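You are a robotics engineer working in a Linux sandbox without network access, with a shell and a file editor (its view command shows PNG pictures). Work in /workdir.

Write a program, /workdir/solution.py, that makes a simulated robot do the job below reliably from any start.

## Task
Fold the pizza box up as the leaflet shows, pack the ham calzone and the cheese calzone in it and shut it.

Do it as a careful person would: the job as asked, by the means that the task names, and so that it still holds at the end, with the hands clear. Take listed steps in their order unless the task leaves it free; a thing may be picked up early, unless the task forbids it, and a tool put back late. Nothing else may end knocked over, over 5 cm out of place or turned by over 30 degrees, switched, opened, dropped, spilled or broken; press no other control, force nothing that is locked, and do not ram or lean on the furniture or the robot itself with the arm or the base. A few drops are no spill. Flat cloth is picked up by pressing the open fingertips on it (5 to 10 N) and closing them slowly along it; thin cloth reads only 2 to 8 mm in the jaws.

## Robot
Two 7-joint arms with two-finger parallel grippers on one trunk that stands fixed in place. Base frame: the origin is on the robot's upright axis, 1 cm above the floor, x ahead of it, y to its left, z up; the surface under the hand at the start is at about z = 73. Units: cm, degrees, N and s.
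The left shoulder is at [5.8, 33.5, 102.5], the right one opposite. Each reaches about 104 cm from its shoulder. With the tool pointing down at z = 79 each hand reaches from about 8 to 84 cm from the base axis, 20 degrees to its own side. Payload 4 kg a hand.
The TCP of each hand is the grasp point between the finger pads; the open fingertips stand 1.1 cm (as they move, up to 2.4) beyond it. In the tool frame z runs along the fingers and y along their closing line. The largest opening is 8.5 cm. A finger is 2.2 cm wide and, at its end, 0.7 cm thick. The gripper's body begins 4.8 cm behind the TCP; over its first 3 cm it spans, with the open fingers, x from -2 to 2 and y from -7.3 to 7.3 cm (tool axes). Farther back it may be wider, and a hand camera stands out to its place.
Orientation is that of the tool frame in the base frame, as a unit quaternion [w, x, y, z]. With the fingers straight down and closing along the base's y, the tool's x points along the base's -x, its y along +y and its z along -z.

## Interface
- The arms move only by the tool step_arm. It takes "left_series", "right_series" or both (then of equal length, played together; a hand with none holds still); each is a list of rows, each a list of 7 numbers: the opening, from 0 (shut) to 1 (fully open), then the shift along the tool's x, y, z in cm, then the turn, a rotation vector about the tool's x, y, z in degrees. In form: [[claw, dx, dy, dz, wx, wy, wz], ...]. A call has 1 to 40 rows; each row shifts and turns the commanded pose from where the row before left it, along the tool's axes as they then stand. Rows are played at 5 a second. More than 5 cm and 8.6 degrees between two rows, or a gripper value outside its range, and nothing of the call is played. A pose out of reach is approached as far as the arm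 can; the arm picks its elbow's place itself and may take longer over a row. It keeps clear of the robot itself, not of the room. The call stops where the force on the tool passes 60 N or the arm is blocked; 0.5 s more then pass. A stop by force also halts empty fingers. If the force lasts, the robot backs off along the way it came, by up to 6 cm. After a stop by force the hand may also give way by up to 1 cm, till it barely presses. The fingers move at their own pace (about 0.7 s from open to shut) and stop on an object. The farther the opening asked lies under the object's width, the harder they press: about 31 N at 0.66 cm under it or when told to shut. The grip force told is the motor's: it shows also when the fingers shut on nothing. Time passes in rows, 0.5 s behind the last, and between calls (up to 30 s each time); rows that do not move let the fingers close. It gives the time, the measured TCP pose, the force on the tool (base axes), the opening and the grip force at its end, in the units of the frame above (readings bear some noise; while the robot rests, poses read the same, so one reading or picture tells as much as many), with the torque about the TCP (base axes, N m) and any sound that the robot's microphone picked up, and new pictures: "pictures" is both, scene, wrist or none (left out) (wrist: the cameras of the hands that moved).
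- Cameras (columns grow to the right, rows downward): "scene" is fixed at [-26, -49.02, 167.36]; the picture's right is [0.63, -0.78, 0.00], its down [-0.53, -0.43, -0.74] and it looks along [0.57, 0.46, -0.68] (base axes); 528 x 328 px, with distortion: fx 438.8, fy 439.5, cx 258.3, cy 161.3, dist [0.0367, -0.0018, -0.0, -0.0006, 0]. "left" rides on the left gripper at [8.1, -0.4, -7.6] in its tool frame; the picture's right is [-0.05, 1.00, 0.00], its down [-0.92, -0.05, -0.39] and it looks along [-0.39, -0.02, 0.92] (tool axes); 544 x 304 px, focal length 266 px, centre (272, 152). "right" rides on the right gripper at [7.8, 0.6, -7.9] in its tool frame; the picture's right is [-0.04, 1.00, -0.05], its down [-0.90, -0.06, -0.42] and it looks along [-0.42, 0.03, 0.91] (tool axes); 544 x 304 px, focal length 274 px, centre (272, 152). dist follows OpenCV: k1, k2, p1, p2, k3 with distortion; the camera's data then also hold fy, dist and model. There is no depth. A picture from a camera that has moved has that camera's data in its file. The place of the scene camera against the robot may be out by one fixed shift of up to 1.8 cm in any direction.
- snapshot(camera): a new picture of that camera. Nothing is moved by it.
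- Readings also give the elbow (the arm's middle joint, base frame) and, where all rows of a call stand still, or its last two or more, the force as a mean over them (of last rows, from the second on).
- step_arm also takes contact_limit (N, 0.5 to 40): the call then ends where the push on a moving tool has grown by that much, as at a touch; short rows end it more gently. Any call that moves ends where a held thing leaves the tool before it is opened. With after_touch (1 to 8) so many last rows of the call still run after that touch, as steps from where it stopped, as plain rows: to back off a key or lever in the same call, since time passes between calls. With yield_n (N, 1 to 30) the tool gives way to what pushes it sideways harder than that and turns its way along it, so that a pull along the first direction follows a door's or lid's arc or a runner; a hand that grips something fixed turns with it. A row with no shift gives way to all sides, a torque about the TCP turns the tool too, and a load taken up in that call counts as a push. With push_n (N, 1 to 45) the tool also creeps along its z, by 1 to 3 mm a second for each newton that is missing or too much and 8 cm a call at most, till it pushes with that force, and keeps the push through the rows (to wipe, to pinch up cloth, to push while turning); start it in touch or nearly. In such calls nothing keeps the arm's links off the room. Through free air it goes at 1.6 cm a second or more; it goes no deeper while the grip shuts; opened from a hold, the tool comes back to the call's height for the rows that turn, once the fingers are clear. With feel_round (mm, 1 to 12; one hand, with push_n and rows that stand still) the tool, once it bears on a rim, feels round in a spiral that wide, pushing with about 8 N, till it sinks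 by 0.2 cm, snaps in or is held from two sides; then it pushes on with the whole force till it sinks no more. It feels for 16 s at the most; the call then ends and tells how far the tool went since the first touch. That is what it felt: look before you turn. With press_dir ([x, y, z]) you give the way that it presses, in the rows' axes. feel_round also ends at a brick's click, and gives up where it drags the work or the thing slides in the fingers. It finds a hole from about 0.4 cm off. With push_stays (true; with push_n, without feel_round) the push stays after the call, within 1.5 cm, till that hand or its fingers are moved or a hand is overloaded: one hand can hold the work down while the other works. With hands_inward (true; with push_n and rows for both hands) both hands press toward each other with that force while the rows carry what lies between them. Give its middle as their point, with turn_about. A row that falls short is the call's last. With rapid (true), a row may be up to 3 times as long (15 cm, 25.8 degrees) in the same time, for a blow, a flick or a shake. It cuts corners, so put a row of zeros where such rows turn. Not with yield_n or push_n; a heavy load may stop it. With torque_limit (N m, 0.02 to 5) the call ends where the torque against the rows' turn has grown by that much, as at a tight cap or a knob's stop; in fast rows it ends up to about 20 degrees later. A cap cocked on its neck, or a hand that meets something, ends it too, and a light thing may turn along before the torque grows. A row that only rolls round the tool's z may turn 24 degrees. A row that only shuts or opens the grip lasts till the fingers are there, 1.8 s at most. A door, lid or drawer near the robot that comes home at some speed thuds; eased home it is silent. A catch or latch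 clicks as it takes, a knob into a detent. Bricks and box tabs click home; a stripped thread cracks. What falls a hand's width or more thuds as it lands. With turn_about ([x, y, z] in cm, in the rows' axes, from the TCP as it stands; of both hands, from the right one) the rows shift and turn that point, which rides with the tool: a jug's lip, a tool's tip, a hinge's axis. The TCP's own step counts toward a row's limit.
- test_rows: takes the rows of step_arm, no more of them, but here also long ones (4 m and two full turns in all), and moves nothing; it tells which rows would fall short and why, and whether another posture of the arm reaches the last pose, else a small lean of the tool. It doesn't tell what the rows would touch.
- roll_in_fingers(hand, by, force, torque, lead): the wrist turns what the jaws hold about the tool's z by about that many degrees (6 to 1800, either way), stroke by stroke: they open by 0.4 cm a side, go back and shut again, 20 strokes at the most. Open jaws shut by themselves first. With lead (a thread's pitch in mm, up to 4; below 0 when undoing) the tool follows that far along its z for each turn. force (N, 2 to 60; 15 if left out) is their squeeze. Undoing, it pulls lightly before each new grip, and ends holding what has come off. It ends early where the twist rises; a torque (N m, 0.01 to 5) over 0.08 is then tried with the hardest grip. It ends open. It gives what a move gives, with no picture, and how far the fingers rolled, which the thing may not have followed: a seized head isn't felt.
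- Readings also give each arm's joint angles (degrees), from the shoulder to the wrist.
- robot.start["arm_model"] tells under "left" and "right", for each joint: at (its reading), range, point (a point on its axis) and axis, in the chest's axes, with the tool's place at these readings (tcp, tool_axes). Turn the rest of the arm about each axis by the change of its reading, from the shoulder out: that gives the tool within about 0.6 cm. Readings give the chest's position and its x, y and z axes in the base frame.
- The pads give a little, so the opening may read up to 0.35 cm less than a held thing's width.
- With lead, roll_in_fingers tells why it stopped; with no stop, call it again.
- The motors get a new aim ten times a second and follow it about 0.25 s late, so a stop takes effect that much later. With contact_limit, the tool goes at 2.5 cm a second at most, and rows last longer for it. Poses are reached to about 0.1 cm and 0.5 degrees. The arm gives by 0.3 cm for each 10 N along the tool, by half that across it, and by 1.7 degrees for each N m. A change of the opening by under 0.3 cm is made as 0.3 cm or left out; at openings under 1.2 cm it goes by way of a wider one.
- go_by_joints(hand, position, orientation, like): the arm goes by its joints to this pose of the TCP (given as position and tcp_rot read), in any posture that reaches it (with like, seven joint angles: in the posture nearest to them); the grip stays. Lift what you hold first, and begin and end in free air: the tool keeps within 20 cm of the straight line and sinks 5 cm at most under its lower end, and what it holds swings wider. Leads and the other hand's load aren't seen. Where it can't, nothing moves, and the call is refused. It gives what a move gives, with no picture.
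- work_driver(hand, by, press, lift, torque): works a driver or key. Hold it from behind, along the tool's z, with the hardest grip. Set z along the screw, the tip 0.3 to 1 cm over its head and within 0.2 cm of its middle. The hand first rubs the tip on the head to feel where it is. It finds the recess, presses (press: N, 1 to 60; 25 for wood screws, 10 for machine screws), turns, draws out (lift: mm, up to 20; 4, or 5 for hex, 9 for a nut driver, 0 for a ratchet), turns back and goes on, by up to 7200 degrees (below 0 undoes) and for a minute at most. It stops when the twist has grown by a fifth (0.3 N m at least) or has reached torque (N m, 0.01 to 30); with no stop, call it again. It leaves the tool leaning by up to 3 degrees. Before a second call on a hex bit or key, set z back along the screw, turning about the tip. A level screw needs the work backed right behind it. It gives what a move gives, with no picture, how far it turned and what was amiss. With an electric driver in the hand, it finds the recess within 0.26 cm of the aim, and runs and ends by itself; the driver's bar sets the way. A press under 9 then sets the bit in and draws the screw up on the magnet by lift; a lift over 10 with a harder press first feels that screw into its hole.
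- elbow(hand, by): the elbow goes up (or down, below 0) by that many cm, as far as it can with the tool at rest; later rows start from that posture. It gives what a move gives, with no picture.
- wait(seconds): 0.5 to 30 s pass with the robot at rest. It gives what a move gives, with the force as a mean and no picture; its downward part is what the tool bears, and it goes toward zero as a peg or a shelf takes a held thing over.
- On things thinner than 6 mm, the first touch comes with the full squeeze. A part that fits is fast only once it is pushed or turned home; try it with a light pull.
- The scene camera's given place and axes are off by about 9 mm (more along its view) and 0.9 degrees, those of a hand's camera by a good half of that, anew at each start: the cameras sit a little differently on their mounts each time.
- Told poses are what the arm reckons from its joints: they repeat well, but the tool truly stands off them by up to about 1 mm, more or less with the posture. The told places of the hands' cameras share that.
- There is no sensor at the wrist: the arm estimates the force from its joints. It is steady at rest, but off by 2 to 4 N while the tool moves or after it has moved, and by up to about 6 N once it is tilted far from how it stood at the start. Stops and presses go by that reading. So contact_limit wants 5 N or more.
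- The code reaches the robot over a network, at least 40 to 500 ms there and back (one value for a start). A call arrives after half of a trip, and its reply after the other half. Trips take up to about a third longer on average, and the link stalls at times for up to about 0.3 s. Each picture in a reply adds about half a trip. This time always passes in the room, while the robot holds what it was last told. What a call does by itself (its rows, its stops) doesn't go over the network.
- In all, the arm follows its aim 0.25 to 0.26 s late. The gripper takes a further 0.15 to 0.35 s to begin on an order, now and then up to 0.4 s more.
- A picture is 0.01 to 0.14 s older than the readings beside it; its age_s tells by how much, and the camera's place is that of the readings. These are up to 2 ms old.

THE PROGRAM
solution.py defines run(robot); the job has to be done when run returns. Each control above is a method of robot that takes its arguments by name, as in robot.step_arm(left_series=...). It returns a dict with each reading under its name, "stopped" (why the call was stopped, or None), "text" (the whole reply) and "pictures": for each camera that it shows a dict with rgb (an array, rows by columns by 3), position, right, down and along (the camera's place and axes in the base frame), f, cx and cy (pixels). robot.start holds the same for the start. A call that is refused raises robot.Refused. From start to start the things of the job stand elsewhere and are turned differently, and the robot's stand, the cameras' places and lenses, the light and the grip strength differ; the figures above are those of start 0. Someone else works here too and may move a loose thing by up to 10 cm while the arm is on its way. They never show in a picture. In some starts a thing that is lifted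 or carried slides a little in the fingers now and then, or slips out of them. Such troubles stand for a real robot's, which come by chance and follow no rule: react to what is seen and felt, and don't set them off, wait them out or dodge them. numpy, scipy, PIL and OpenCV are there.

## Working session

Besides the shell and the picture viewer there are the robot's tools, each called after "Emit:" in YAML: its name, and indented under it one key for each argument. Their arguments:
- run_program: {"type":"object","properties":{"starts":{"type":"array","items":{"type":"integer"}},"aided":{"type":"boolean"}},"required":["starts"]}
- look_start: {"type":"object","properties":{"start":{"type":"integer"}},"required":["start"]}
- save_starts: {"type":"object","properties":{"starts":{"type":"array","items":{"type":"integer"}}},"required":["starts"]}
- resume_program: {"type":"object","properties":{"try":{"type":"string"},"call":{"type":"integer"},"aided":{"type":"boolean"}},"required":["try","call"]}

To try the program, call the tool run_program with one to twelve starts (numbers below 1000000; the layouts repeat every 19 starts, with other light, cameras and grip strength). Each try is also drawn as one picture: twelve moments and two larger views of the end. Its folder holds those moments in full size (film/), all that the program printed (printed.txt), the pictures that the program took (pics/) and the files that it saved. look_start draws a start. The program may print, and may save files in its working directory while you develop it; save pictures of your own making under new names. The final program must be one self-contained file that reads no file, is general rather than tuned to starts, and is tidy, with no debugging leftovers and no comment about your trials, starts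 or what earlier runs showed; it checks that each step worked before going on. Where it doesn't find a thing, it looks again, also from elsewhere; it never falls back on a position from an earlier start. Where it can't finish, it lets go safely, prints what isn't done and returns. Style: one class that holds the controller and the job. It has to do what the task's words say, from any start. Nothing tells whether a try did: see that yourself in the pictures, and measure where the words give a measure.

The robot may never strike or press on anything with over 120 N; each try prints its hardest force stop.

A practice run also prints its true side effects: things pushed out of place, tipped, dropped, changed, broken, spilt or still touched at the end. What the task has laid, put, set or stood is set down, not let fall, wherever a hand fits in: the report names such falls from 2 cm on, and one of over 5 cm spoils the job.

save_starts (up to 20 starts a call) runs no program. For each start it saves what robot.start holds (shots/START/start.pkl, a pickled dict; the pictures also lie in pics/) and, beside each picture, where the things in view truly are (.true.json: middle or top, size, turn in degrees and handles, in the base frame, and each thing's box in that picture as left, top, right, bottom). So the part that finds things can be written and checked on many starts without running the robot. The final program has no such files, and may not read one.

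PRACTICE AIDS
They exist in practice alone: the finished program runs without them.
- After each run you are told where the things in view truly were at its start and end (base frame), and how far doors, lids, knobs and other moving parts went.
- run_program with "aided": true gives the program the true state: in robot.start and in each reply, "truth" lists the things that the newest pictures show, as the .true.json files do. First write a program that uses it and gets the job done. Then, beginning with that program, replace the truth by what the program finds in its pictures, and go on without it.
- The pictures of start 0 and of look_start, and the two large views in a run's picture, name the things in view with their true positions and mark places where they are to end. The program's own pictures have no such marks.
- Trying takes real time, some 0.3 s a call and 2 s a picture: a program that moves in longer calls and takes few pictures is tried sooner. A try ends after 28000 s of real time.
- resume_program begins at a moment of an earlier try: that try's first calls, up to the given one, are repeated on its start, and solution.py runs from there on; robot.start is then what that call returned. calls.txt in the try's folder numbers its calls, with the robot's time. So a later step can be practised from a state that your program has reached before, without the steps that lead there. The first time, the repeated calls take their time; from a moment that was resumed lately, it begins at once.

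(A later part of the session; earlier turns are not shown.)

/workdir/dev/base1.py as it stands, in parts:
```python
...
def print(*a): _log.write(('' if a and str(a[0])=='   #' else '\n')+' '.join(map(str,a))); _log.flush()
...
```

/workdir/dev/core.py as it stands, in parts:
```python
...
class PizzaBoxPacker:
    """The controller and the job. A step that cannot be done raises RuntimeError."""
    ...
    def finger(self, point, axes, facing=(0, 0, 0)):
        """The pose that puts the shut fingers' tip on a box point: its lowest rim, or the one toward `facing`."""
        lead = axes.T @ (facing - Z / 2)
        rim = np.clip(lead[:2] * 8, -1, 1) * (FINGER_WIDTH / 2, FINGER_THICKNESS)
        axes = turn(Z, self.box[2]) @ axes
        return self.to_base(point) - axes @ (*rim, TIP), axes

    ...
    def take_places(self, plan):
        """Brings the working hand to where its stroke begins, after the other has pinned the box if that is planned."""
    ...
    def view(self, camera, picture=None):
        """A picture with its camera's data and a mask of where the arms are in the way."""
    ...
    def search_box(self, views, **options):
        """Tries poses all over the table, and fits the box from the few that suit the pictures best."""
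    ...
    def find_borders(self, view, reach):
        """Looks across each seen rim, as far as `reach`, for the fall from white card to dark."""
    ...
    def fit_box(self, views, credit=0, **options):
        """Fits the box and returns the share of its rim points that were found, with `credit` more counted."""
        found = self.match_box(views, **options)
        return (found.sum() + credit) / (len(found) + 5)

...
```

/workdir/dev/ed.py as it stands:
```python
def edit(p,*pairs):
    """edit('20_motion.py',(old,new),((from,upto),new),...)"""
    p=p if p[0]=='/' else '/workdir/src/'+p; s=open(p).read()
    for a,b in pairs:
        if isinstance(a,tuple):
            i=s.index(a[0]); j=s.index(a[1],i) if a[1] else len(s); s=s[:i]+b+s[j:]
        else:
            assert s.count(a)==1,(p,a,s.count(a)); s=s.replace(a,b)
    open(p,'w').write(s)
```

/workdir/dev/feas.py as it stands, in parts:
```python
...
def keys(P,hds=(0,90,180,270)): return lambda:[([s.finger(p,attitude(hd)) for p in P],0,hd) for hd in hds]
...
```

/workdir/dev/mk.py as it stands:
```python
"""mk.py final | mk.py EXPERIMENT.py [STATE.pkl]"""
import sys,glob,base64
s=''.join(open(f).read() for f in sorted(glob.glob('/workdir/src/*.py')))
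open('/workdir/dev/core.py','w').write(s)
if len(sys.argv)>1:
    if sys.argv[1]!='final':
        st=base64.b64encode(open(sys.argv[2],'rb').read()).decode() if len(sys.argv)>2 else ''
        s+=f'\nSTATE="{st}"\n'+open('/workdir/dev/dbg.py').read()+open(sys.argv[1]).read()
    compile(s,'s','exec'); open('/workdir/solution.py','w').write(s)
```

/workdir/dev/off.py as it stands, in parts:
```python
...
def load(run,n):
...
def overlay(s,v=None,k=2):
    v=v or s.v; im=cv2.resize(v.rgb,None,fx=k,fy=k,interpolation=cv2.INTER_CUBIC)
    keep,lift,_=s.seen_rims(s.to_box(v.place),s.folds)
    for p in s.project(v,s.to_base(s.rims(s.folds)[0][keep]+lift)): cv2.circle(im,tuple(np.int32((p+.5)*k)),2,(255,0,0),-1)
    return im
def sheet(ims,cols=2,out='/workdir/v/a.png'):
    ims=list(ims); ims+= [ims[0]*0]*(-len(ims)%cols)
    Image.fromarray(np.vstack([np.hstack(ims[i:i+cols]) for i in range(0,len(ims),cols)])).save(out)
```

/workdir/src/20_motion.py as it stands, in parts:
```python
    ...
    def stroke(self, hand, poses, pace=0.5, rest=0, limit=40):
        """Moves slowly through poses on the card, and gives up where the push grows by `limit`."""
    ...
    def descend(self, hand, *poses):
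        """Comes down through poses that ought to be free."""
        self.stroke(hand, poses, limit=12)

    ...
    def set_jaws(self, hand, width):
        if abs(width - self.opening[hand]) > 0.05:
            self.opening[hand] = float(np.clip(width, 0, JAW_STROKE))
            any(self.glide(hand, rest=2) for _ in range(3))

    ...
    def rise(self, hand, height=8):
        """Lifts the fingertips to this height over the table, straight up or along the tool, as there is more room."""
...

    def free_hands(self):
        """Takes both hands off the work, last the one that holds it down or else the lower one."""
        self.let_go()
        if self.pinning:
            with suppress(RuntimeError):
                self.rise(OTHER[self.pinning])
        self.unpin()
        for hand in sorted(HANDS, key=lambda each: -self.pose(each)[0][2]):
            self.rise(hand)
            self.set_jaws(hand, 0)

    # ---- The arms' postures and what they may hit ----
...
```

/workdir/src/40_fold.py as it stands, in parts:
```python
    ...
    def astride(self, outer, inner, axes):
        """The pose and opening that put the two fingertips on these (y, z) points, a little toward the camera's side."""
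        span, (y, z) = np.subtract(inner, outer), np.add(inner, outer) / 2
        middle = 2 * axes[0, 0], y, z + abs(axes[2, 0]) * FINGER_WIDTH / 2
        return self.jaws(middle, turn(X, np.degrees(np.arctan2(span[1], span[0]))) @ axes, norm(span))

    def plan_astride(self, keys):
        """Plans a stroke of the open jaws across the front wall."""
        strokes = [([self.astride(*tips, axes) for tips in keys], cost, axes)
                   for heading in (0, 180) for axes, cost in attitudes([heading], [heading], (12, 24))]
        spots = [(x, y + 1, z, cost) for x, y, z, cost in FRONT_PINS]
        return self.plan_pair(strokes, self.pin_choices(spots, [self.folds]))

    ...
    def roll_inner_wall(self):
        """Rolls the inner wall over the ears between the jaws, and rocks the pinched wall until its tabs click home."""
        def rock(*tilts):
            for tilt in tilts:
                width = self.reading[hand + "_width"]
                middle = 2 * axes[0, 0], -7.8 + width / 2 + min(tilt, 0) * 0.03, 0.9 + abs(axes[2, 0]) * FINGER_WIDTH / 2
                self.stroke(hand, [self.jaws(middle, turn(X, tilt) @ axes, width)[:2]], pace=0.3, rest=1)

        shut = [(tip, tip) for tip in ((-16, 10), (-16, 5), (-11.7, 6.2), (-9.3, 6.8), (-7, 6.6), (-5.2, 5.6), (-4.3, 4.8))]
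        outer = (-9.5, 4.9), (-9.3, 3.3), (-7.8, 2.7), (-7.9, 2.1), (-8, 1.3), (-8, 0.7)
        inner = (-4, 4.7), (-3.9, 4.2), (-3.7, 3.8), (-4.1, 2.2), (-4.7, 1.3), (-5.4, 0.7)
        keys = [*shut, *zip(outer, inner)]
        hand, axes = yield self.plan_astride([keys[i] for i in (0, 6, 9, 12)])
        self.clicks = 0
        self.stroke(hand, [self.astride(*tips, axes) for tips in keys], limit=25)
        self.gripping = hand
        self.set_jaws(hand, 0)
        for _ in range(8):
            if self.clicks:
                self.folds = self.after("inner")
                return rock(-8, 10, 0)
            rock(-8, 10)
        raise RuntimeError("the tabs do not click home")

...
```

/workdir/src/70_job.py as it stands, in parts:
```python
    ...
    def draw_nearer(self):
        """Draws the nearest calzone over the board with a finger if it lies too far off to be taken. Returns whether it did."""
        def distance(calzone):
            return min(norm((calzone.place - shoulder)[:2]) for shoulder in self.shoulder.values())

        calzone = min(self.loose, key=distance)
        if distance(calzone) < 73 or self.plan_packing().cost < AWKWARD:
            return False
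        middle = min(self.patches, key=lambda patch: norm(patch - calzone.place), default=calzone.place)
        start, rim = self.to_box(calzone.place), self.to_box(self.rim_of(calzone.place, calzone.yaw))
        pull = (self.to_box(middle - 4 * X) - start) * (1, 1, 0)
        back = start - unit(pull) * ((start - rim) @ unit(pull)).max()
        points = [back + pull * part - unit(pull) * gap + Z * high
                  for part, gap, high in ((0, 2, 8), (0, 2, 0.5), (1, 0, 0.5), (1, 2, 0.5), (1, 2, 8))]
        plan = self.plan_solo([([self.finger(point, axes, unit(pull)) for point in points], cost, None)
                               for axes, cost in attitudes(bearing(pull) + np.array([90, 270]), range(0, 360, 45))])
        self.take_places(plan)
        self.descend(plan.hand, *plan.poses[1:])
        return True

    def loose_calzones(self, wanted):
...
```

```bash
cd /workdir/dev && cat > /tmp/e7.py <<'E'
from ed import edit
edit('20_motion.py',
('''            self.rise(hand)
            self.set_jaws(hand, 0)
''','''            self.withdraw(hand)
'''),
('''    def free_hands(self):''','''    def withdraw(self, hand):
        """Lifts the hand clear and shuts it; where it catches card in shutting, it lets go and tries higher up."""
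        for height in (12, 20) if self.opening[hand] else (8, 20):
            self.rise(hand, height)
            self.set_jaws(hand, 0)
            if self.reading[hand + "_width"] < 0.12:
                return
            self.set_jaws(hand, 2.5)
        raise RuntimeError(f"the {hand} hand does not come free")

    def free_hands(self):'''))
edit('40_fold.py',
('''    def plan_astride(self, keys):
        """Plans a stroke of the open jaws across the front wall."""
        strokes = [([self.astride(*tips, axes) for tips in keys], cost, axes)
''','''    def plan_astride(self, keys, points=()):
        """Plans a stroke of the open jaws across the front wall, after one of the shut fingers through `points`."""
        strokes = [([self.finger(point, axes) for point in points] + [self.astride(*tips, axes) for tips in keys], cost, axes)
'''),
('''        """Rolls the inner wall over the ears between the jaws, and rocks the pinched wall until its tabs click home."""''',
'''        """Presses the ears down, rolls the inner wall over them between the jaws and rocks it until its tabs click."""'''),
('(-9.5, 4.9), (-9.3, 3.3)','(-9.5, 5.6), (-9.3, 3.3)'),
('''        hand, axes = yield self.plan_astride([keys[i] for i in (0, 6, 9, 12)])
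''','''        on_ears = [(sx * x, -7.4, z) for sx in (-1, 1) for x, z in ((5, 10), (6.9, 5.4), (5, 4.15), (5, 10))]
        hand, axes = yield self.plan_astride([keys[i] for i in (0, 7, 9, 12)], on_ears[:3:2] + on_ears[6:7])
        self.stroke(hand, [self.finger(point, axes) for point in on_ears], limit=25)
'''),
('''        self.set_jaws(hand, 0)
        for _ in range(8):
''','''        self.set_jaws(hand, 0)
        if self.reading[hand + "_width"] > 3.4:
            raise RuntimeError("the inner wall does not go over the ears")
        for _ in range(8):
'''))
edit('70_job.py',
('''np.array([90, 270]), range(0, 360, 45))])
        self.take_places(plan)
        self.descend(plan.hand, *plan.poses[1:])
        return True
''','''np.array([90, 270]), range(0, 360, 30), (14, 28, 40))])
        if plan.cost < np.inf:
            self.take_places(plan)
            self.descend(plan.hand, *plan.poses[1:])
        return plan.cost < np.inf
'''))
E
./py /tmp/e7.py; python3 mk.py; cat > /tmp/s1.py <<'E'
from off import *
d='/workdir/runs/079_start58'
print(sorted(f.split('/')[-1] for f in glob.glob(d+'/pics/*.png')))
reading,T,B,D=pickle.load(open(d+'/view1.pkl','rb'))
s=PizzaBoxPacker.__new__(PizzaBoxPacker); s.__dict__.update(D); s.reading=reading
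V=[]
for c in ('left','right','scene'):
    pic=json.load(open(f'{d}/pics/000_{c}.json')); pic['rgb']=np.array(Image.open(f'{d}/pics/000_{c}.png').convert('RGB')); v=s.view(c,pic); v.rgb=pic['rgb']; V.append(v)
fb=s.fit_box
def spy(*a,**k):
    b=s.box; r=fb(*a,**k); print(b,s.box,round(s.table,1),round(r,2)); return r
s.fit_box=spy
print(s.search_box(V,calibrate=True,table_doubt=1),B)
s.box=B; s.fit_box(V,calibrate=True,table_doubt=1); print([len(s.find_borders(v,.2).index) for v in V])
sheet([cv2.resize(overlay(s,v),(816,456)) for v in V[::2]])
E
./py /tmp/s1.py
```

```text
['000_left.png', '000_right.png', '000_scene.png', '001_left.png', '003_right.png', '004_scene.png']
[ 62.  26. -72.] [ 63.1  28.2 -72.6] 74.6 0.65
[ 74.  30. 108.] [ 75.1  30.5 104.2] 71.3 0.19
[  58.   24. -174.] [  57.4   24.5 -171.3] 74.4 0.19
[ 60.  26. 108.] [ 60.3  27.  105.6] 74.4 0.36
[  62.   28. -102.] [ 62.4  29.5 -93.2] 73.1 0.12
[ 62.  32. -72.] [ 63.3  31.5 -72. ] 73.2 0.49
[ 72.  36. 120.] [ 73.5  34.  117. ] 73.1 0.13
[58. 10.  6.] [56.8 11.   5.1] 75.7 0.25
False [ 63.3  31.  -72.5]
[ 63.3  31.  -72.5] [ 63.4  30.4 -72.8] 73.6 0.97
[153, 0, 219]
```

View /workdir/v/a.png

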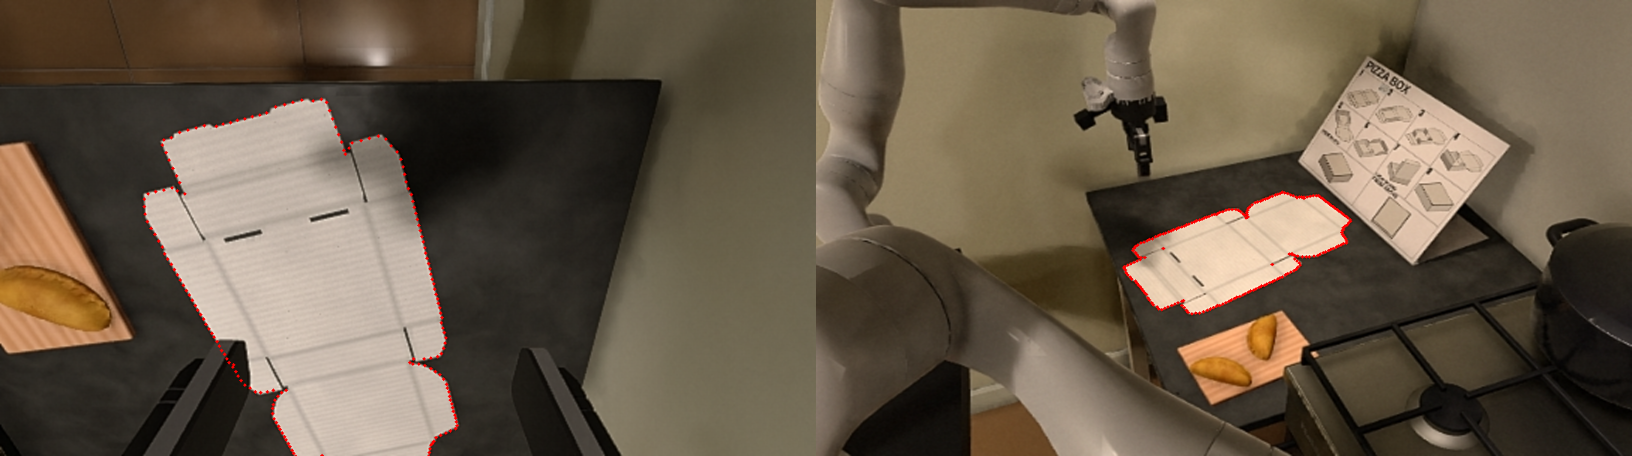

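```bash
cd /workdir; ls; wc src/*.py; ls dev; ls runs | tail -20
```

```text
dev
pics
runs
shots
solution.py
src
start0
v
  126   849  5856 src/00_head.py
   18   133  1198 src/10_init.py
  339  2301 19638 src/20_motion.py
  149  1068  8866 src/30_box.py
  252  2125 15860 src/40_fold.py
  228  1646 13857 src/50_see.py
  115   961  7890 src/60_room.py
  312  1917 17294 src/70_job.py
 1539 11000 90459 total
base0.py
base1.py
brief.py
cal.pkl
cal.py
cal2.py
col.py
comp.py
core.py
dbg.py
e1.py
ed.py
ev.py
feas.py
feas2.py
feas2.sh
feas3.py
full.py
judge2.py
kin.py
last.sh
lg.sh
lifts.py
logs.sh
mk.py
mont.py
off.py
pack_aided.py
pins.py
py
res.sh
rest.py
seg.py
sv.py
tr.py
vis.py
x1.py
x2.py
x3.py
073_start41
073_start44
074_start32
074_start34
074_start41
074_start44
075_start29
076_start34
076_start44
077_start22
077_start29
077_start32
077_start44
078_start32
079_start57
079_start58
079_start59
079_start60
079_start61
079_start71
```

```bash
cd /workdir; cat src/50_see.py
```

```text
    # ---- Pictures ----

    def view(self, camera, picture=None):
        """A picture with its camera's data and a mask of where the arms are in the way."""
        picture = picture or self.robot.snapshot(camera=camera)["pictures"][camera]
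        rgb = np.asarray(picture["rgb"], np.float32)
        colour = np.log(cv2.GaussianBlur(rgb, (0, 0), 0.8) + 8)
        view = SimpleNamespace(
            camera=camera, colour=colour, light=colour @ np.float32(BRIGHTER),
            place=np.array(picture["position"], float), axes=np.c_[picture["right"], picture["down"], picture["along"]],
            focus=np.array([picture["f"], picture.get("fy", picture["f"])]), dist=picture.get("dist", (0, 0)),
            centre=np.array([picture["cx"], picture["cy"]]) - 0.5, clear=np.ones(rgb.shape[:2], np.float32))
        for hand in HANDS:
            place, axes = self.pose(hand)
            jaw = self.reading[hand + "_width"] / 2
            fingers = np.array([(0, side * (jaw + y), z - jaw ** 2 / 14, r) for side in (-1, 1)
                                for y, z, r in ((0.3, 1.6, 1.4), (0.5, 0, 1.6), (1, -2, 2), (1.5, -4, 2.4))])
            balls = np.c_[place + fingers[:, :3] @ axes.T, fingers[:, 3]]
            if hand != camera:
                balls = np.vstack([balls, np.c_[self.balls_now(hand), RADII + 0.3]])
            for *centre, radius in balls:
                ray = centre - view.place
                if ray @ view.axes[:, 2] > radius:
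                    ring = centre + radius * turn(unit(ray), np.arange(0, 360, 30)) @ unit(np.cross(ray, view.axes[:, 0]))
                    cv2.fillPoly(view.clear, [np.int32(self.project(view, ring))], 0)
        return view

    def project(self, view, points):
        """The pixels of points in the base frame."""
        mount = self.mounts[view.camera]
        local = ((points - view.place) @ view.axes - mount[:3]) @ turn(mount[3:], 1)
        flat = local[..., :2] / np.maximum(local[..., 2:], 0.5)
        square = np.minimum((flat ** 2).sum(-1, keepdims=True), 2)
        return view.centre + view.focus * flat * (1 + view.dist[0] * square + view.dist[1] * square ** 2)

    @staticmethod
    def sample(view, image, pixels):
        """The image's values at a grid of pixels; NaN outside the picture and behind the arms."""
        pixels = np.float32(pixels)
        values = cv2.remap(image, pixels, None, cv2.INTER_LINEAR)
        values[cv2.remap(view.clear, pixels, None, cv2.INTER_LINEAR) < 0.99] = np.nan
        return values

    def look(self, hands, target, distance, headings=range(0, 360, 30)):
        """Takes a picture of a point from above, with the hand and from the heading that suit best."""
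        self.free_hands()
        leans, plans = [(0, 0), *product((12, 24, 36), range(0, 360, 45))], []
        turns = [attitude(heading, *lean) for heading, lean in product(headings, leans)]
        for hand in hands:
            eye, gaze = self.cameras[hand]
            poses = [(target - axes @ (eye + gaze * distance), axes) for axes in turns]
            plans.append(self.plan_solo([([pose], 20 * (1 + pose[1][2] @ gaze), None) for pose in poses], [hand]))
        plan = min(plans, key=lambda each: each.cost)
        if plan.cost < np.inf:
            self.stand_aside(OTHER[plan.hand], np.vstack([plan.balls, plan.balls + target - plan.poses[0][0]]), 9)
        self.take_places(plan)
        return self.view(plan.hand)

    # ---- Seeing the box ----

    @staticmethod
    def first_hit(outlines, eye, targets):
        """How far toward each target, as a share of the way, a ray from the eye first meets a panel."""
        hits = np.full(len(targets), np.inf)
        for outline in outlines:
            normal = face_normal(outline)
            shares = (outline[0] - eye) @ normal / ((targets - eye) @ normal + 1e-9)
            spokes = outline - (eye + shares[:, None] * (targets - eye))[:, None]
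            following = np.roll(spokes, -1, 1)
            winding = np.arctan2(np.cross(spokes, following) @ normal, (spokes * following).sum(-1)).sum(1)
            hits = np.where((abs(winding) > 3) & (shares > 0), np.minimum(hits, shares), hits)
        return hits

    def rims(self, folds):
        """Points on the panels' rims, with the way along the rim, the way out of the panel and its normal."""
        parts = []
        for outline in self.panels(folds).values():
            edges, normal = np.roll(outline, -1, 0) - outline, face_normal(outline)
            counts = np.int32(norm(edges) / 0.61)
            edge = np.repeat(np.arange(len(outline)), counts)
            shares = np.concatenate([(np.arange(count) + 0.5) / count for count in counts])
            along = unit(edges[edge])
            parts.append([outline[edge] + edges[edge] * shares[:, None], along, np.cross(along, normal), along * 0 + normal])
        return np.concatenate(parts, 1)

    def seen_rims(self, eye, folds):
        """The rim points at which, for an eye in the box frame, white card borders on the table or on a dark cut edge.

        Returns which they are, their offsets to the visible face and the way across the border.
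        """
        points, along, out, normal = self.rims(folds)
        outlines, to_eye = self.panels(folds).values(), unit(eye - points)
        facing = (normal * to_eye).sum(1)
        across = unit(np.cross(along, to_eye)) * np.sign(facing)[:, None]
        lift = np.where(self.cut[:, None], normal * np.sign(facing)[:, None], across) * CARD / 2
        visible = self.first_hit(outlines, eye, points + lift + 0.05 * across) > 0.98
        backed = np.isfinite(self.first_hit(outlines, eye, points + lift + 0.45 * across))
        dark_cut = self.cut & ((out * to_eye).sum(1) > 0.7) & (points[:, 2] > 1)
        keep = visible & (abs(facing) > 0.08) & (dark_cut | ~backed)
        return keep, *(np.where(backed[:, None], -way, way)[keep] for way in (lift, across))

    def contrast(self, view, folds, boxes, reach, eye):
        """For each pose of the box, by how much the picture is brighter inside its rims than outside."""
        keep, lift, across = self.seen_rims(eye, folds)
        points = self.rims(folds)[0][keep] + lift
        inside, outside = (self.sample(view, view.light, self.project(
            view, self.spread(boxes, (points + side * across)[::int(reach * 2) + 1]))) for side in (-reach, reach))
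        return np.nansum(np.clip(inside - outside, -0.5, 0.5) - 0.1, 1)

    def search_box(self, views, **options):
        """Tries poses all over the table, and fits the box from the few that suit the pictures best."""
        boxes = np.array(list(product(range(24, 86, 2), range(-16, 56, 2), range(-180, 180, 6))), float)
        scores = np.concatenate([sum(self.contrast(view, self.folds, part, 1.6, Z * 60) for view in views)
                                 for part in np.array_split(boxes, 10)])
        table, folds, mounts = self.table, self.folds, self.mounts
        for _ in range(8):
            self.box, self.table, self.folds, self.mounts = boxes[scores.argmax()], table, dict(folds), dict(mounts)
            scores[(abs((boxes - self.box + 180) % 360 - 180) < (5, 5, 20)).all(1)] = -np.inf
            if self.fit_box(views, **options) > 0.65:
                return True
        self.table, self.folds, self.mounts = table, folds, mounts
        return False

    def find_borders(self, view, reach):
        """Looks across each seen rim, as far as `reach`, for the fall from white card to dark."""
        keep, lift, across = self.seen_rims(self.to_box(view.place), self.folds)
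        points, along = self.rims(self.folds)[:2, keep]
        pixels, beside, ahead = (self.project(view, self.to_base(points + lift + step * 0.1)) for step in (0, across, along))
        normals = unit(ahead - pixels) @ [[0, 1], [-1, 0]]
        scales = ((beside - pixels) * normals).sum(1) * 10
        normals, scales = normals * np.sign(scales)[:, None], np.clip(abs(scales), 1, 40)
        steps = np.arange(-40, 40.1, 0.5)
        lines = pixels[:, None] + normals[:, None] * steps[:, None]
        light = np.mean([self.sample(view, view.light, lines + (ahead - pixels)[:, None] * k) for k in (-2, 0, 2)], 0)
        falls, drops, steps = light[:, :-6] - light[:, 6:], np.exp(light[:, 1:-5]) - np.exp(light[:, 5:-1]), steps[3:-3]
        nearness = np.exp(-(steps / (reach * scales[:, None] + 1)) ** 2)
        peaks = (drops >= np.roll(drops, 1, 1)) & (drops >= np.roll(drops, -1, 1))
        best = np.where(peaks, np.tanh(np.nan_to_num(falls) * 2) * nearness, 0).argmax(1)
        seen = np.isfinite(falls[:, abs(steps) < 3]).all(1)
        weights = np.clip(np.nan_to_num(falls[np.arange(len(best)), best]) * 4 - 0.3, 0, 1)
        return SimpleNamespace(view=view, index=np.flatnonzero(keep)[seen], lift=lift[seen], normals=normals[seen],
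                               scales=scales[seen], weights=weights[seen], pixels=(pixels + normals * steps[best, None])[seen])

    def match_box(self, views, calibrate=False, table_doubt=0.0):
        """Fits the box's pose and its folded creases to the pictures; to calibrate, also the cameras' mounts.

        Returns for each rim point that should be seen whether it was found.
        """
        creases = [name for name, angle in self.folds.items() if angle]
        locked = FOLLOWERS["inner"] if self.folds["inner"] > 70 else ()
        cameras = sorted({view.camera for view in views}) if calibrate else []
        start = np.concatenate([self.box, [self.table], [self.folds[name] for name in creases],
                                *(self.mounts[camera] for camera in cameras)])
        doubts = np.r_[2, 2, 5, table_doubt, [1 if name in locked else 4 for name in creases], [0.5] * 6 * len(cameras)]

        def misses(change):
            values = start + change * doubts
            self.box, self.table = values[:3], values[3]
            self.folds.update(zip(creases, values[4:]))
            self.mounts.update(zip(cameras, values[4 + len(creases):].reshape(-1, 6)))
            points = self.rims(self.folds)[0]
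            return np.concatenate([((self.project(b.view, self.to_base(points[b.index] + b.lift)) - b.pixels)
                                    * b.normals).sum(1) / b.scales for b in borders])

        change = np.zeros(len(start))
        for reach in (1.5, 1.0, 0.6, 0.3, 0.2):
            borders = [self.find_borders(view, reach) for view in views]
            trust = np.concatenate([b.weights for b in borders])
            nudged = np.array([misses(change + nudge) for nudge in np.eye(len(start)) / 100])
            errors = misses(change)
            slopes, step = (nudged - errors) * 100, change * 0
            slopes[[4 + i for i, name in enumerate(creases) if "ear" in name]] *= reach < 0.5
            for _ in range(8):
                weighted = slopes * trust / (1 + ((errors + step @ slopes) * 3 / reach) ** 2) / 0.15 ** 2
                spread = np.linalg.inv(weighted @ slopes.T + np.eye(len(start)))
                step = -spread @ (weighted @ errors + change)
            change = change + step
            errors = misses(change)
        return (abs(errors) < 0.2) & (trust > 0.2)

    def fit_box(self, views, credit=0, **options):
        """Fits the box and returns the share of its rim points that were found, with `credit` more counted."""
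        found = self.match_box(views, **options)
        return (found.sum() + credit) / (len(found) + 5)

    def track_box(self, hands):
        """Corrects the box's pose from the cameras of hands that hover over it."""
        box, folds = self.box, dict(self.folds)
        share = self.fit_box([self.view(hand) for hand in hands], credit=8)
        self.folds = folds
        if share < 0.45 or (abs(self.box - box) > (1.3, 1.3, 5)).any():
            self.box = box
            raise RuntimeError("the box is not where it was")

    def judge(self, view, step):
        """Keeps the believed fold angles unless the picture agrees clearly better with another outcome of a step."""
        box, spans, fits = self.box, OUTCOMES.get(step, {step: range(-45 * ("ear" in step), 96, 3)}), []
        rival = max((self.folds | dict(zip(spans, angles)) for angles in product(*spans.values())),
                    key=lambda folds: self.contrast(view, folds, box[None], 0.2, self.to_box(view.place)))
        for folds, bonus in ((self.folds, 2), (self.after(step), 1), (rival, 0)):
            self.folds = dict(folds)
            score = (self.match_box([view]) - 1 / 3).sum() + bonus
            fits.append((score, folds | {name: self.folds[name] for name in spans}))
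            self.box = box
        self.folds = max(fits, key=lambda fit: fit[0])[1]

    def inspect(self, steps=()):
        """Looks at the box from above, finds it wherever it has gone and judges what these steps have done."""
        box, folds, lid_end = self.box, dict(self.folds), self.panels(self.folds)["lid"][1] * (0, 1, 1)
        locked = self.folds["inner"] > 70
        steps = [step for step in steps if not (locked and step in TRAY_STEPS)]
        target = lid_end * (0.8 if "flap" in steps else 0.5 * locked)
        for distance, headings in ((34, range(0, 360, 30)), (50, (0, 180)), (50, (90, 270))):
            self.box, self.folds = box, dict(folds)
            view = self.look(HANDS, self.to_base(target), distance, headings)
            for search in (False, True):
                if search and not self.search_box([view]):
                    break
                self.fit_box([view])
                self.folds = dict(folds)
                for step in steps:
                    self.judge(view, step)
                judged = dict(self.folds)
                if self.fit_box([view]) > 0.62:
                    self.folds = judged
                    return view
        raise RuntimeError("the box cannot be found")
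```

```bash
cd /workdir; cat src/70_job.py
```

```text
    # ---- Packing ----

    @staticmethod
    def rim_of(place, yaw):
        return place + CALZONE @ turn(Z, -yaw)

    def carry_poses(self, calzone, berth, grip, spin, high):
        """The calzone's places and yaws on its way into the box, and the poses of the hand that holds it."""
        start, goal = calzone.place, self.to_base(berth + Z * 0.1)
        level = max(self.table + high, start[2] + 4.5)
        aloft = [(np.r_[(start + (goal - start) * part)[:2], level], part) for part in np.linspace(0, 1, 7)]
        way = [(place, calzone.yaw + spin * part) for place, part in
               [(start + Z * 9, 0), (start, 0), *aloft, (goal + Z * 4, 1), (goal, 1)]]
        tips = (np.clip(4 * grip[0, 2], -0.6, 0.6), 0, 0.2 + abs(grip[2, :2]) @ (FINGER_WIDTH / 2, 2.4))
        return way, [self.jaws(self.to_box(place + turn(Z, yaw) @ tips), turn(Z, yaw - self.box[2]) @ grip, 4.5)[:2]
                     for place, yaw in way]

    def plan_carry(self, calzone, berth, others):
        """Plans a grip across the calzone and a way into the box that touches neither card nor other food."""
        food = np.reshape([self.rim_of(other.place, other.yaw) for other in others], (-1, 3))
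        card, strokes = self.to_base(self.card_points(self.folds)), []
        for heading, lean, yaw, high in product((0, 180), range(-36, 37, 9), (90, 270), (5.6, 22)):
            spin = (self.box[2] + yaw - calzone.yaw + 180) % 360 - 180
            tag = attitude(heading, lean), spin, high
            way, poses = self.carry_poses(calzone, berth, *tag)
            balls = np.array([place + HAND_BALLS[:, :3] @ axes.T for place, axes in poses])
            swept = np.vstack([self.rim_of(*each) for each in way[2:-2]])
            if min(self.gap(balls, np.vstack([card, food + Z * 2]), 0.6, first=2).min(), norm(swept[:, None] - card).min() - 1) > 0:
                strokes.append((poses, abs(lean) / 10 + abs(spin) / 120 + high / 4, tag))
        plan = self.plan_solo(strokes)
        fingers = calzone.place + np.outer((-3.4, 3.4), turn(Z, calzone.yaw) @ Y)
        plan.cost += 10 * max(0, 2 - norm(fingers[:, None] - food).min(initial=9))
        plan.calzone, plan.berth = calzone, berth
        return plan

    def plan_packing(self):
        """Prefers the nearer calzone and the farther berth, so that neither calzone passes over the other."""
        def rank(plan):
            start = self.to_box(plan.calzone.place)
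            return plan.cost + norm(start) / 2 - norm(start - plan.berth) / 4

        return min((self.plan_carry(calzone, berth, [other for other in self.packed + self.loose if other is not calzone])
                    for calzone, berth in product(self.loose, self.berths or BERTHS)), key=rank)

    def take_softly(self, hand, place, axes):
        """Sets the fingertips down beside the calzone, which is widest at its foot, and lifts it with the least squeeze."""
        self.descend(hand, (place + Z * 3, axes))
        if self.touches(hand, (place + Z * 0.3, axes), 0.3):
            raise RuntimeError("the fingers do not fit round a calzone")
        self.set_jaws(hand, 5.4)
        any(self.touches(hand, (place - Z * deep, axes), 0.08) for deep in (0.9, 1.8))
        self.gripping, place = hand, self.aim[hand][0] + Z * 0.22
        for width in (4.44, 4.3, 4.16):
            for slack in (0.96, 0.64, 0.32, 0):
                self.glide(hand, [(place, axes, width + slack)])
            any(self.glide(hand, [(place + Z * 0.8, axes)], pace=0.15) for _ in range(3))
            if np.mean([self.robot.wait(seconds=0.5)[hand + "_finger_force"] for _ in range(4)]) > 0.7:
                return
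            self.touches(hand, (place + Z * 0.1, axes), 0.15)
        raise RuntimeError("the fingers get no hold of a calzone")

    def pack_one(self, plan):
        self.take_places(plan)
        hand, calzone, (grip, spin, high) = plan.hand, plan.calzone, plan.tag
        self.set_jaws(hand, 6.1)
        view, perched = self.view(hand), calzone.place[2] > self.table + PERCHED
        near = self.find_perched(view, calzone.place) if perched else self.find_calzones(view, calzone.place, 2.5)
        if not near or cos(near[0].yaw - calzone.yaw) < 0.96:
            raise RuntimeError("a calzone is not where it was")
        spin += (calzone.yaw - near[0].yaw + 180) % 360 - 180
        _, grasp, *way, goal = self.carry_poses(near[0], plan.berth, grip, spin, high)[1]
        self.take_softly(hand, *grasp)
        while not self.glide(hand, way, pace=1):
            self.slipped_at = self.pose(hand)[0] - Z * 4
            way = way[np.argmin([norm(place - self.pose(hand)[0]) for place, _ in way]):]
        self.touches(hand, goal, 0.3)
        self.let_go()
        self.glide(hand, way[-1:], pace=1)

    def draw_nearer(self):
        """Draws the nearest calzone over the board with a finger if it lies too far off to be taken. Returns whether it did."""
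        def distance(calzone):
            return min(norm((calzone.place - shoulder)[:2]) for shoulder in self.shoulder.values())

        calzone = min(self.loose, key=distance)
        if distance(calzone) < 73 or self.plan_packing().cost < AWKWARD:
            return False
        middle = min(self.patches, key=lambda patch: norm(patch - calzone.place), default=calzone.place)
        start, rim = self.to_box(calzone.place), self.to_box(self.rim_of(calzone.place, calzone.yaw))
        pull = (self.to_box(middle - 4 * X) - start) * (1, 1, 0)
        back = start - unit(pull) * ((start - rim) @ unit(pull)).max()
        points = [back + pull * part - unit(pull) * gap + Z * high
                  for part, gap, high in ((0, 2, 8), (0, 2, 0.5), (1, 0, 0.5), (1, 2, 0.5), (1, 2, 8))]
        plan = self.plan_solo([([self.finger(point, axes, unit(pull)) for point in points], cost, None)
                               for axes, cost in attitudes(bearing(pull) + np.array([90, 270]), range(0, 360, 30), (14, 28, 40))])
        if plan.cost < np.inf:
            self.take_places(plan)
            self.descend(plan.hand, *plan.poses[1:])
        return plan.cost < np.inf

    def loose_calzones(self, wanted):
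        """Looks where food fell or lay, and then all over the table, for calzones outside the box."""
        if self.slipped_at is not None:
            perched = self.find_perched(self.look(HANDS, self.slipped_at, 28), self.slipped_at)
            if perched:
                return perched
            self.slipped_at = None
        for headings in (None, (0, 180), (90, 270)):
            if headings:
                self.find_food([self.look(HANDS, self.table_middle, 52, headings)])
            found = []
            for patch in self.patches:
                view = self.look(HANDS, patch, 34)
                self.find_food([view])
                for calzone in self.find_calzones(view, patch, 16):
                    calzone.place[2] -= BOARD * (self.distance(calzone.place, "board") > 0)
                    outside = abs(self.to_box(calzone.place)[:2]).max() > HALF and self.on_table(calzone.place)
                    if outside and all(norm(calzone.place - other.place) > 4 for other in found):
                        found.append(calzone)
            if len(found) >= wanted or found and headings:
                return sorted(found, key=lambda calzone: -calzone.score)[:wanted]
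        raise RuntimeError("a calzone cannot be found")

    def pack(self):
        """Brings each calzone to a berth in the box; one that has fallen across both berths is laid anew first."""
        trouble = "they do not come to lie in the box"
        for _ in range(12):
            self.packed = self.find_calzones(self.inspect(), self.to_base(Z * CARD), 6)
            if len(self.packed) > 1:
                return
            rims = [self.to_box(self.rim_of(each.place, each.yaw)) for each in self.packed]
            self.berths = [berth for berth in BERTHS if all((rim[:, 0] * np.sign(berth[0])).max() < 0.1 for rim in rims)]
            try:
                self.loose = self.loose_calzones(2 - len(self.packed)) if self.berths else self.packed
                if not (self.berths and (self.draw_nearer() or self.make_reachable(["pack"], ["shut"]))):
                    self.pack_one(self.plan_packing())
            except RuntimeError as error:
                trouble = self.note(error)
        raise RuntimeError(f"the calzones are not packed: {trouble}")

    # ---- The job ----

    def survey(self, pictures):
        """Finds the blank and the room, and calibrates the hand cameras on the blank and on a touch of it."""
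        views = [self.view(camera, pictures.get(camera)) for camera in (*HANDS, "scene")]
        if not self.search_box(views, calibrate=True, table_doubt=1):
            raise RuntimeError("the blank cannot be found")
        left, wall = self.find_wall(views[:1])
        self.obstacles = {"wall": np.array([wall]), "unexplored": np.array([(*Z, self.table + STOVE_HEIGHT)])}
        self.table_middle = self.to_base((0, 0, 0)) + turn(Z, left) @ (self.box[:2] @ wall[:2] - wall[3] - 34, -6, 0)
        views = [self.look(["left"], self.table_middle, 52, [left + angle]) for angle in (90, 0)]
        if self.fit_box(views, calibrate=True, table_doubt=1) < 0.75:
            raise RuntimeError("the blank does not lie still")
        self.find_room(views)
        views += [self.look(["left"], self.to_base((0, 6, 0)), 36, (-30, 0)), self.look(["right"], self.to_base((0, 6, 0)), 36)]
        self.perform(self.touch_blank())
        if self.fit_box(views, calibrate=True) < 0.75 or min(self.fit_box([view]) for view in views[::-1]) < 0.65:
            raise RuntimeError("the blank does not lie still")
        self.find_room(views)

    def touch_blank(self):
        """Feels how high the table is."""
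        strokes = [([self.finger((0, y, high), attitude(heading)) for high in (10, -1.5)], abs(y) / 10, None)
                   for heading, y in product(range(0, 360, 45), (-5, 0, 10, 20)) if self.on_table(self.to_base((0, y, 0)), 2)]
        plan = self.plan_solo(strokes)
        hand, _ = yield plan
        place, axes = plan.poses[1]
        self.glide(hand, [(place + Z * 3.5, axes)])
        if self.glide(hand, [(place, axes)], pace=0.15, contact_limit=6):
            raise RuntimeError("the finger does not reach the table")
        self.table = self.pose(hand)[0][2] - TIP - CARD

    def step(self, name):
        steps = {"top": self.crease_top, "front": self.raise_front, "inner": self.roll_inner_wall,
                 "flap": self.raise_flap, "back": self.crease_back, "lid": self.raise_back,
                 "pack": lambda: iter([self.plan_packing()]), "shut": self.shut_lid}
        for sx in (-1, 1):
            steps |= {f"side{sx}": partial(self.raise_side, sx), f"wing{sx}": partial(self.raise_wing, sx)}
            steps |= {f"ear{sx}{sy}": partial(self.turn_ear, sx, sy) for sy in (-1, 1)}
        return steps[name]()

    def perform(self, step, plan=None):
        plan = plan or next(step)
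        self.take_places(plan)
        self.track_box(HANDS if plan.pin else [plan.hand])
        with suppress(StopIteration):
            step.send((plan.hand, plan.tag))
        self.free_hands()

    def after(self, name):
        """The fold angles that a step is expected to leave."""
        if name not in RESTS:
            return dict.fromkeys(self.folds, 90.0) if name == "shut" else self.folds
        return self.folds | {name: RESTS[name]} | FOLLOWERS.get(name, {})

    def effort(self, due, later, box, limit=np.inf):
        """How awkward the steps that are due, and a little the later ones, would be with the box at this pose."""
        kept, self.box, effort = (self.box, self.folds), box, 0
        for name in due + later:
            if effort < limit:
                cost, self.folds = next(self.step(name)).cost, self.after(name)
                effort = max(effort, cost) if name in due else effort + np.clip(cost - AWKWARD + 1, 0, 1)
        self.box, self.folds = kept
        return effort

    def slides(self, spot):
        """Yields ways to slide the box, with their tolls: short ones first that bring a box point in easy reach."""
        card = np.vstack([along_line(outline, 3) for outline in self.panels(self.folds).values()])
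        middle = np.array([(0, (card[:, 1].min() + card[:, 1].max()) / 2, 0)])
        moves = np.moveaxis(np.mgrid[-30:17:2, -36:25:2, -220:221:10], 0, -1)
        boxes = self.box + moves + self.to_base(middle) - self.spread(self.box + moves * Z, middle)[..., 0, :]
        points = self.spread(boxes, card)
        clearances = self.distance(points).min(-1)
        free = (clearances > 1.2) & self.on_table(self.spread(boxes, np.array([(0, -3, 0), (0, 7, 0)])), 4).all(-1)
        steps = norm(np.moveaxis(np.mgrid[-1:2, -1:2, -1:2], 0, -1)) * 0.06
        tolls = np.where(moves.any(-1), 99.0, 0)
        for _ in range(45):
            onward = grey_erosion(tolls, structure=-steps, mode="nearest") + np.maximum(3 - clearances, 0) / 30
            tolls = np.where(free, np.minimum(tolls, onward), tolls)
        reach = np.max([norm((self.spread(boxes, spot[None]) - self.shoulder[hand])[..., 0, :2]) for hand in HANDS], 0)
        ranks = tolls + np.maximum(reach - 60, 0) / 4 + np.maximum(5 - clearances, 0) / 2 + 12 * (~self.on_table(points)).mean(-1)
        padded = np.pad(tolls, 1, constant_values=99)
        while ranks.min() < 99:
            cells = [np.unravel_index(ranks.argmin(), ranks.shape)]
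            while tolls[cells[-1]]:
                near = padded[tuple(slice(i, i + 3) for i in cells[-1])] + np.where(steps, steps, 99)
                cells.append(tuple(np.add(cells[-1], np.unravel_index(near.argmin(), near.shape)) - 1))
            yield np.array([boxes[cell] for cell in cells[::-1]]), tolls[cells[0]]
            ranks += 2 * np.exp(-norm((moves - moves[cells[0]]) / (5, 5, 20)) ** 2)

    def make_reachable(self, due, later):
        """Slides the box to a better place if a step that is due would be awkward where it lies. Returns whether it did."""
        if self.effort(due, [], self.box) < AWKWARD:
            return False
        self.find_food([self.look(HANDS, patch, 40) for patch in self.patches or [self.table_middle]])
        best, best_way = self.effort(due, later, self.box), None
        spot = Y * (-3 if due[0] in TRAY_STEPS else 17 if due[0] in LID_STEPS[:3] else 3)
        for tries, (way, toll) in enumerate(self.slides(spot)):
            if tries > (12 if best < AWKWARD else 50):
                break
            if next(self.slide_box(way)).cost < AWKWARD:
                effort = self.effort(due, later, way[-1], best - toll) + toll
                if effort < best:
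                    best, best_way = effort, way
        if best_way is not None:
            self.perform(self.slide_box(best_way))
            self.inspect()
        return best_way is not None

    def fold(self, stage):
        """Folds the creases of one stage, the handiest first, until all are seen to stand."""
        trouble = "it springs back too far"
        for attempts_left in range(7, -1, -1):
            todo = [name for name, (_, least) in stage.items() if self.folds[name] < least]
            if not todo:
                return
            if not attempts_left:
                raise RuntimeError(f"the box is not folded ({', '.join(todo)}): {trouble}")
            phase = TRAY_STEPS if todo[0] in TRAY_STEPS else LID_STEPS
            later = phase[phase.index(list(stage)[-1]) + 1:]
            try:
                if max(self.folds["side-1"], self.folds["side1"]) > 70:
                    self.make_reachable(todo, later)
                while todo:
                    steps = {name: self.step(name) for name in todo}
                    plans = {name: next(step) for name, step in steps.items()}
                    name = min(plans, key=lambda each: plans[each].cost)
                    self.perform(steps[name], plans[name])
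                    self.folds = self.after(name)
                    todo.remove(name)
            except RuntimeError as error:
                trouble = self.note(error)
            self.inspect(stage)

    def shut(self):
        trouble = "it springs open"
        for _ in range(5):
            try:
                self.make_reachable(["shut"], [])
                self.perform(self.step("shut"))
                self.folds = self.after("shut")
            except RuntimeError as error:
                trouble = self.note(error)
            self.inspect(["shut"])
            if self.folds["back"] + self.folds["lid"] > 172:
                return
        raise RuntimeError(f"the lid is not shut: {trouble}")

    def do_job(self):
        try:
            self.survey(self.robot.start["pictures"])
        except RuntimeError as error:
            self.note(error)
            self.survey({})
        for stage in STAGES:
            self.fold(stage)
        self.pack()
        self.shut()

    def note(self, error):
        return error


def run(robot):
    packer = PizzaBoxPacker(robot)
    try:
        packer.do_job()
    except (RuntimeError, robot.Refused) as error:
        print(f"The job is not done: {error}.")
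        with suppress(RuntimeError, robot.Refused):
            packer.free_hands()
```

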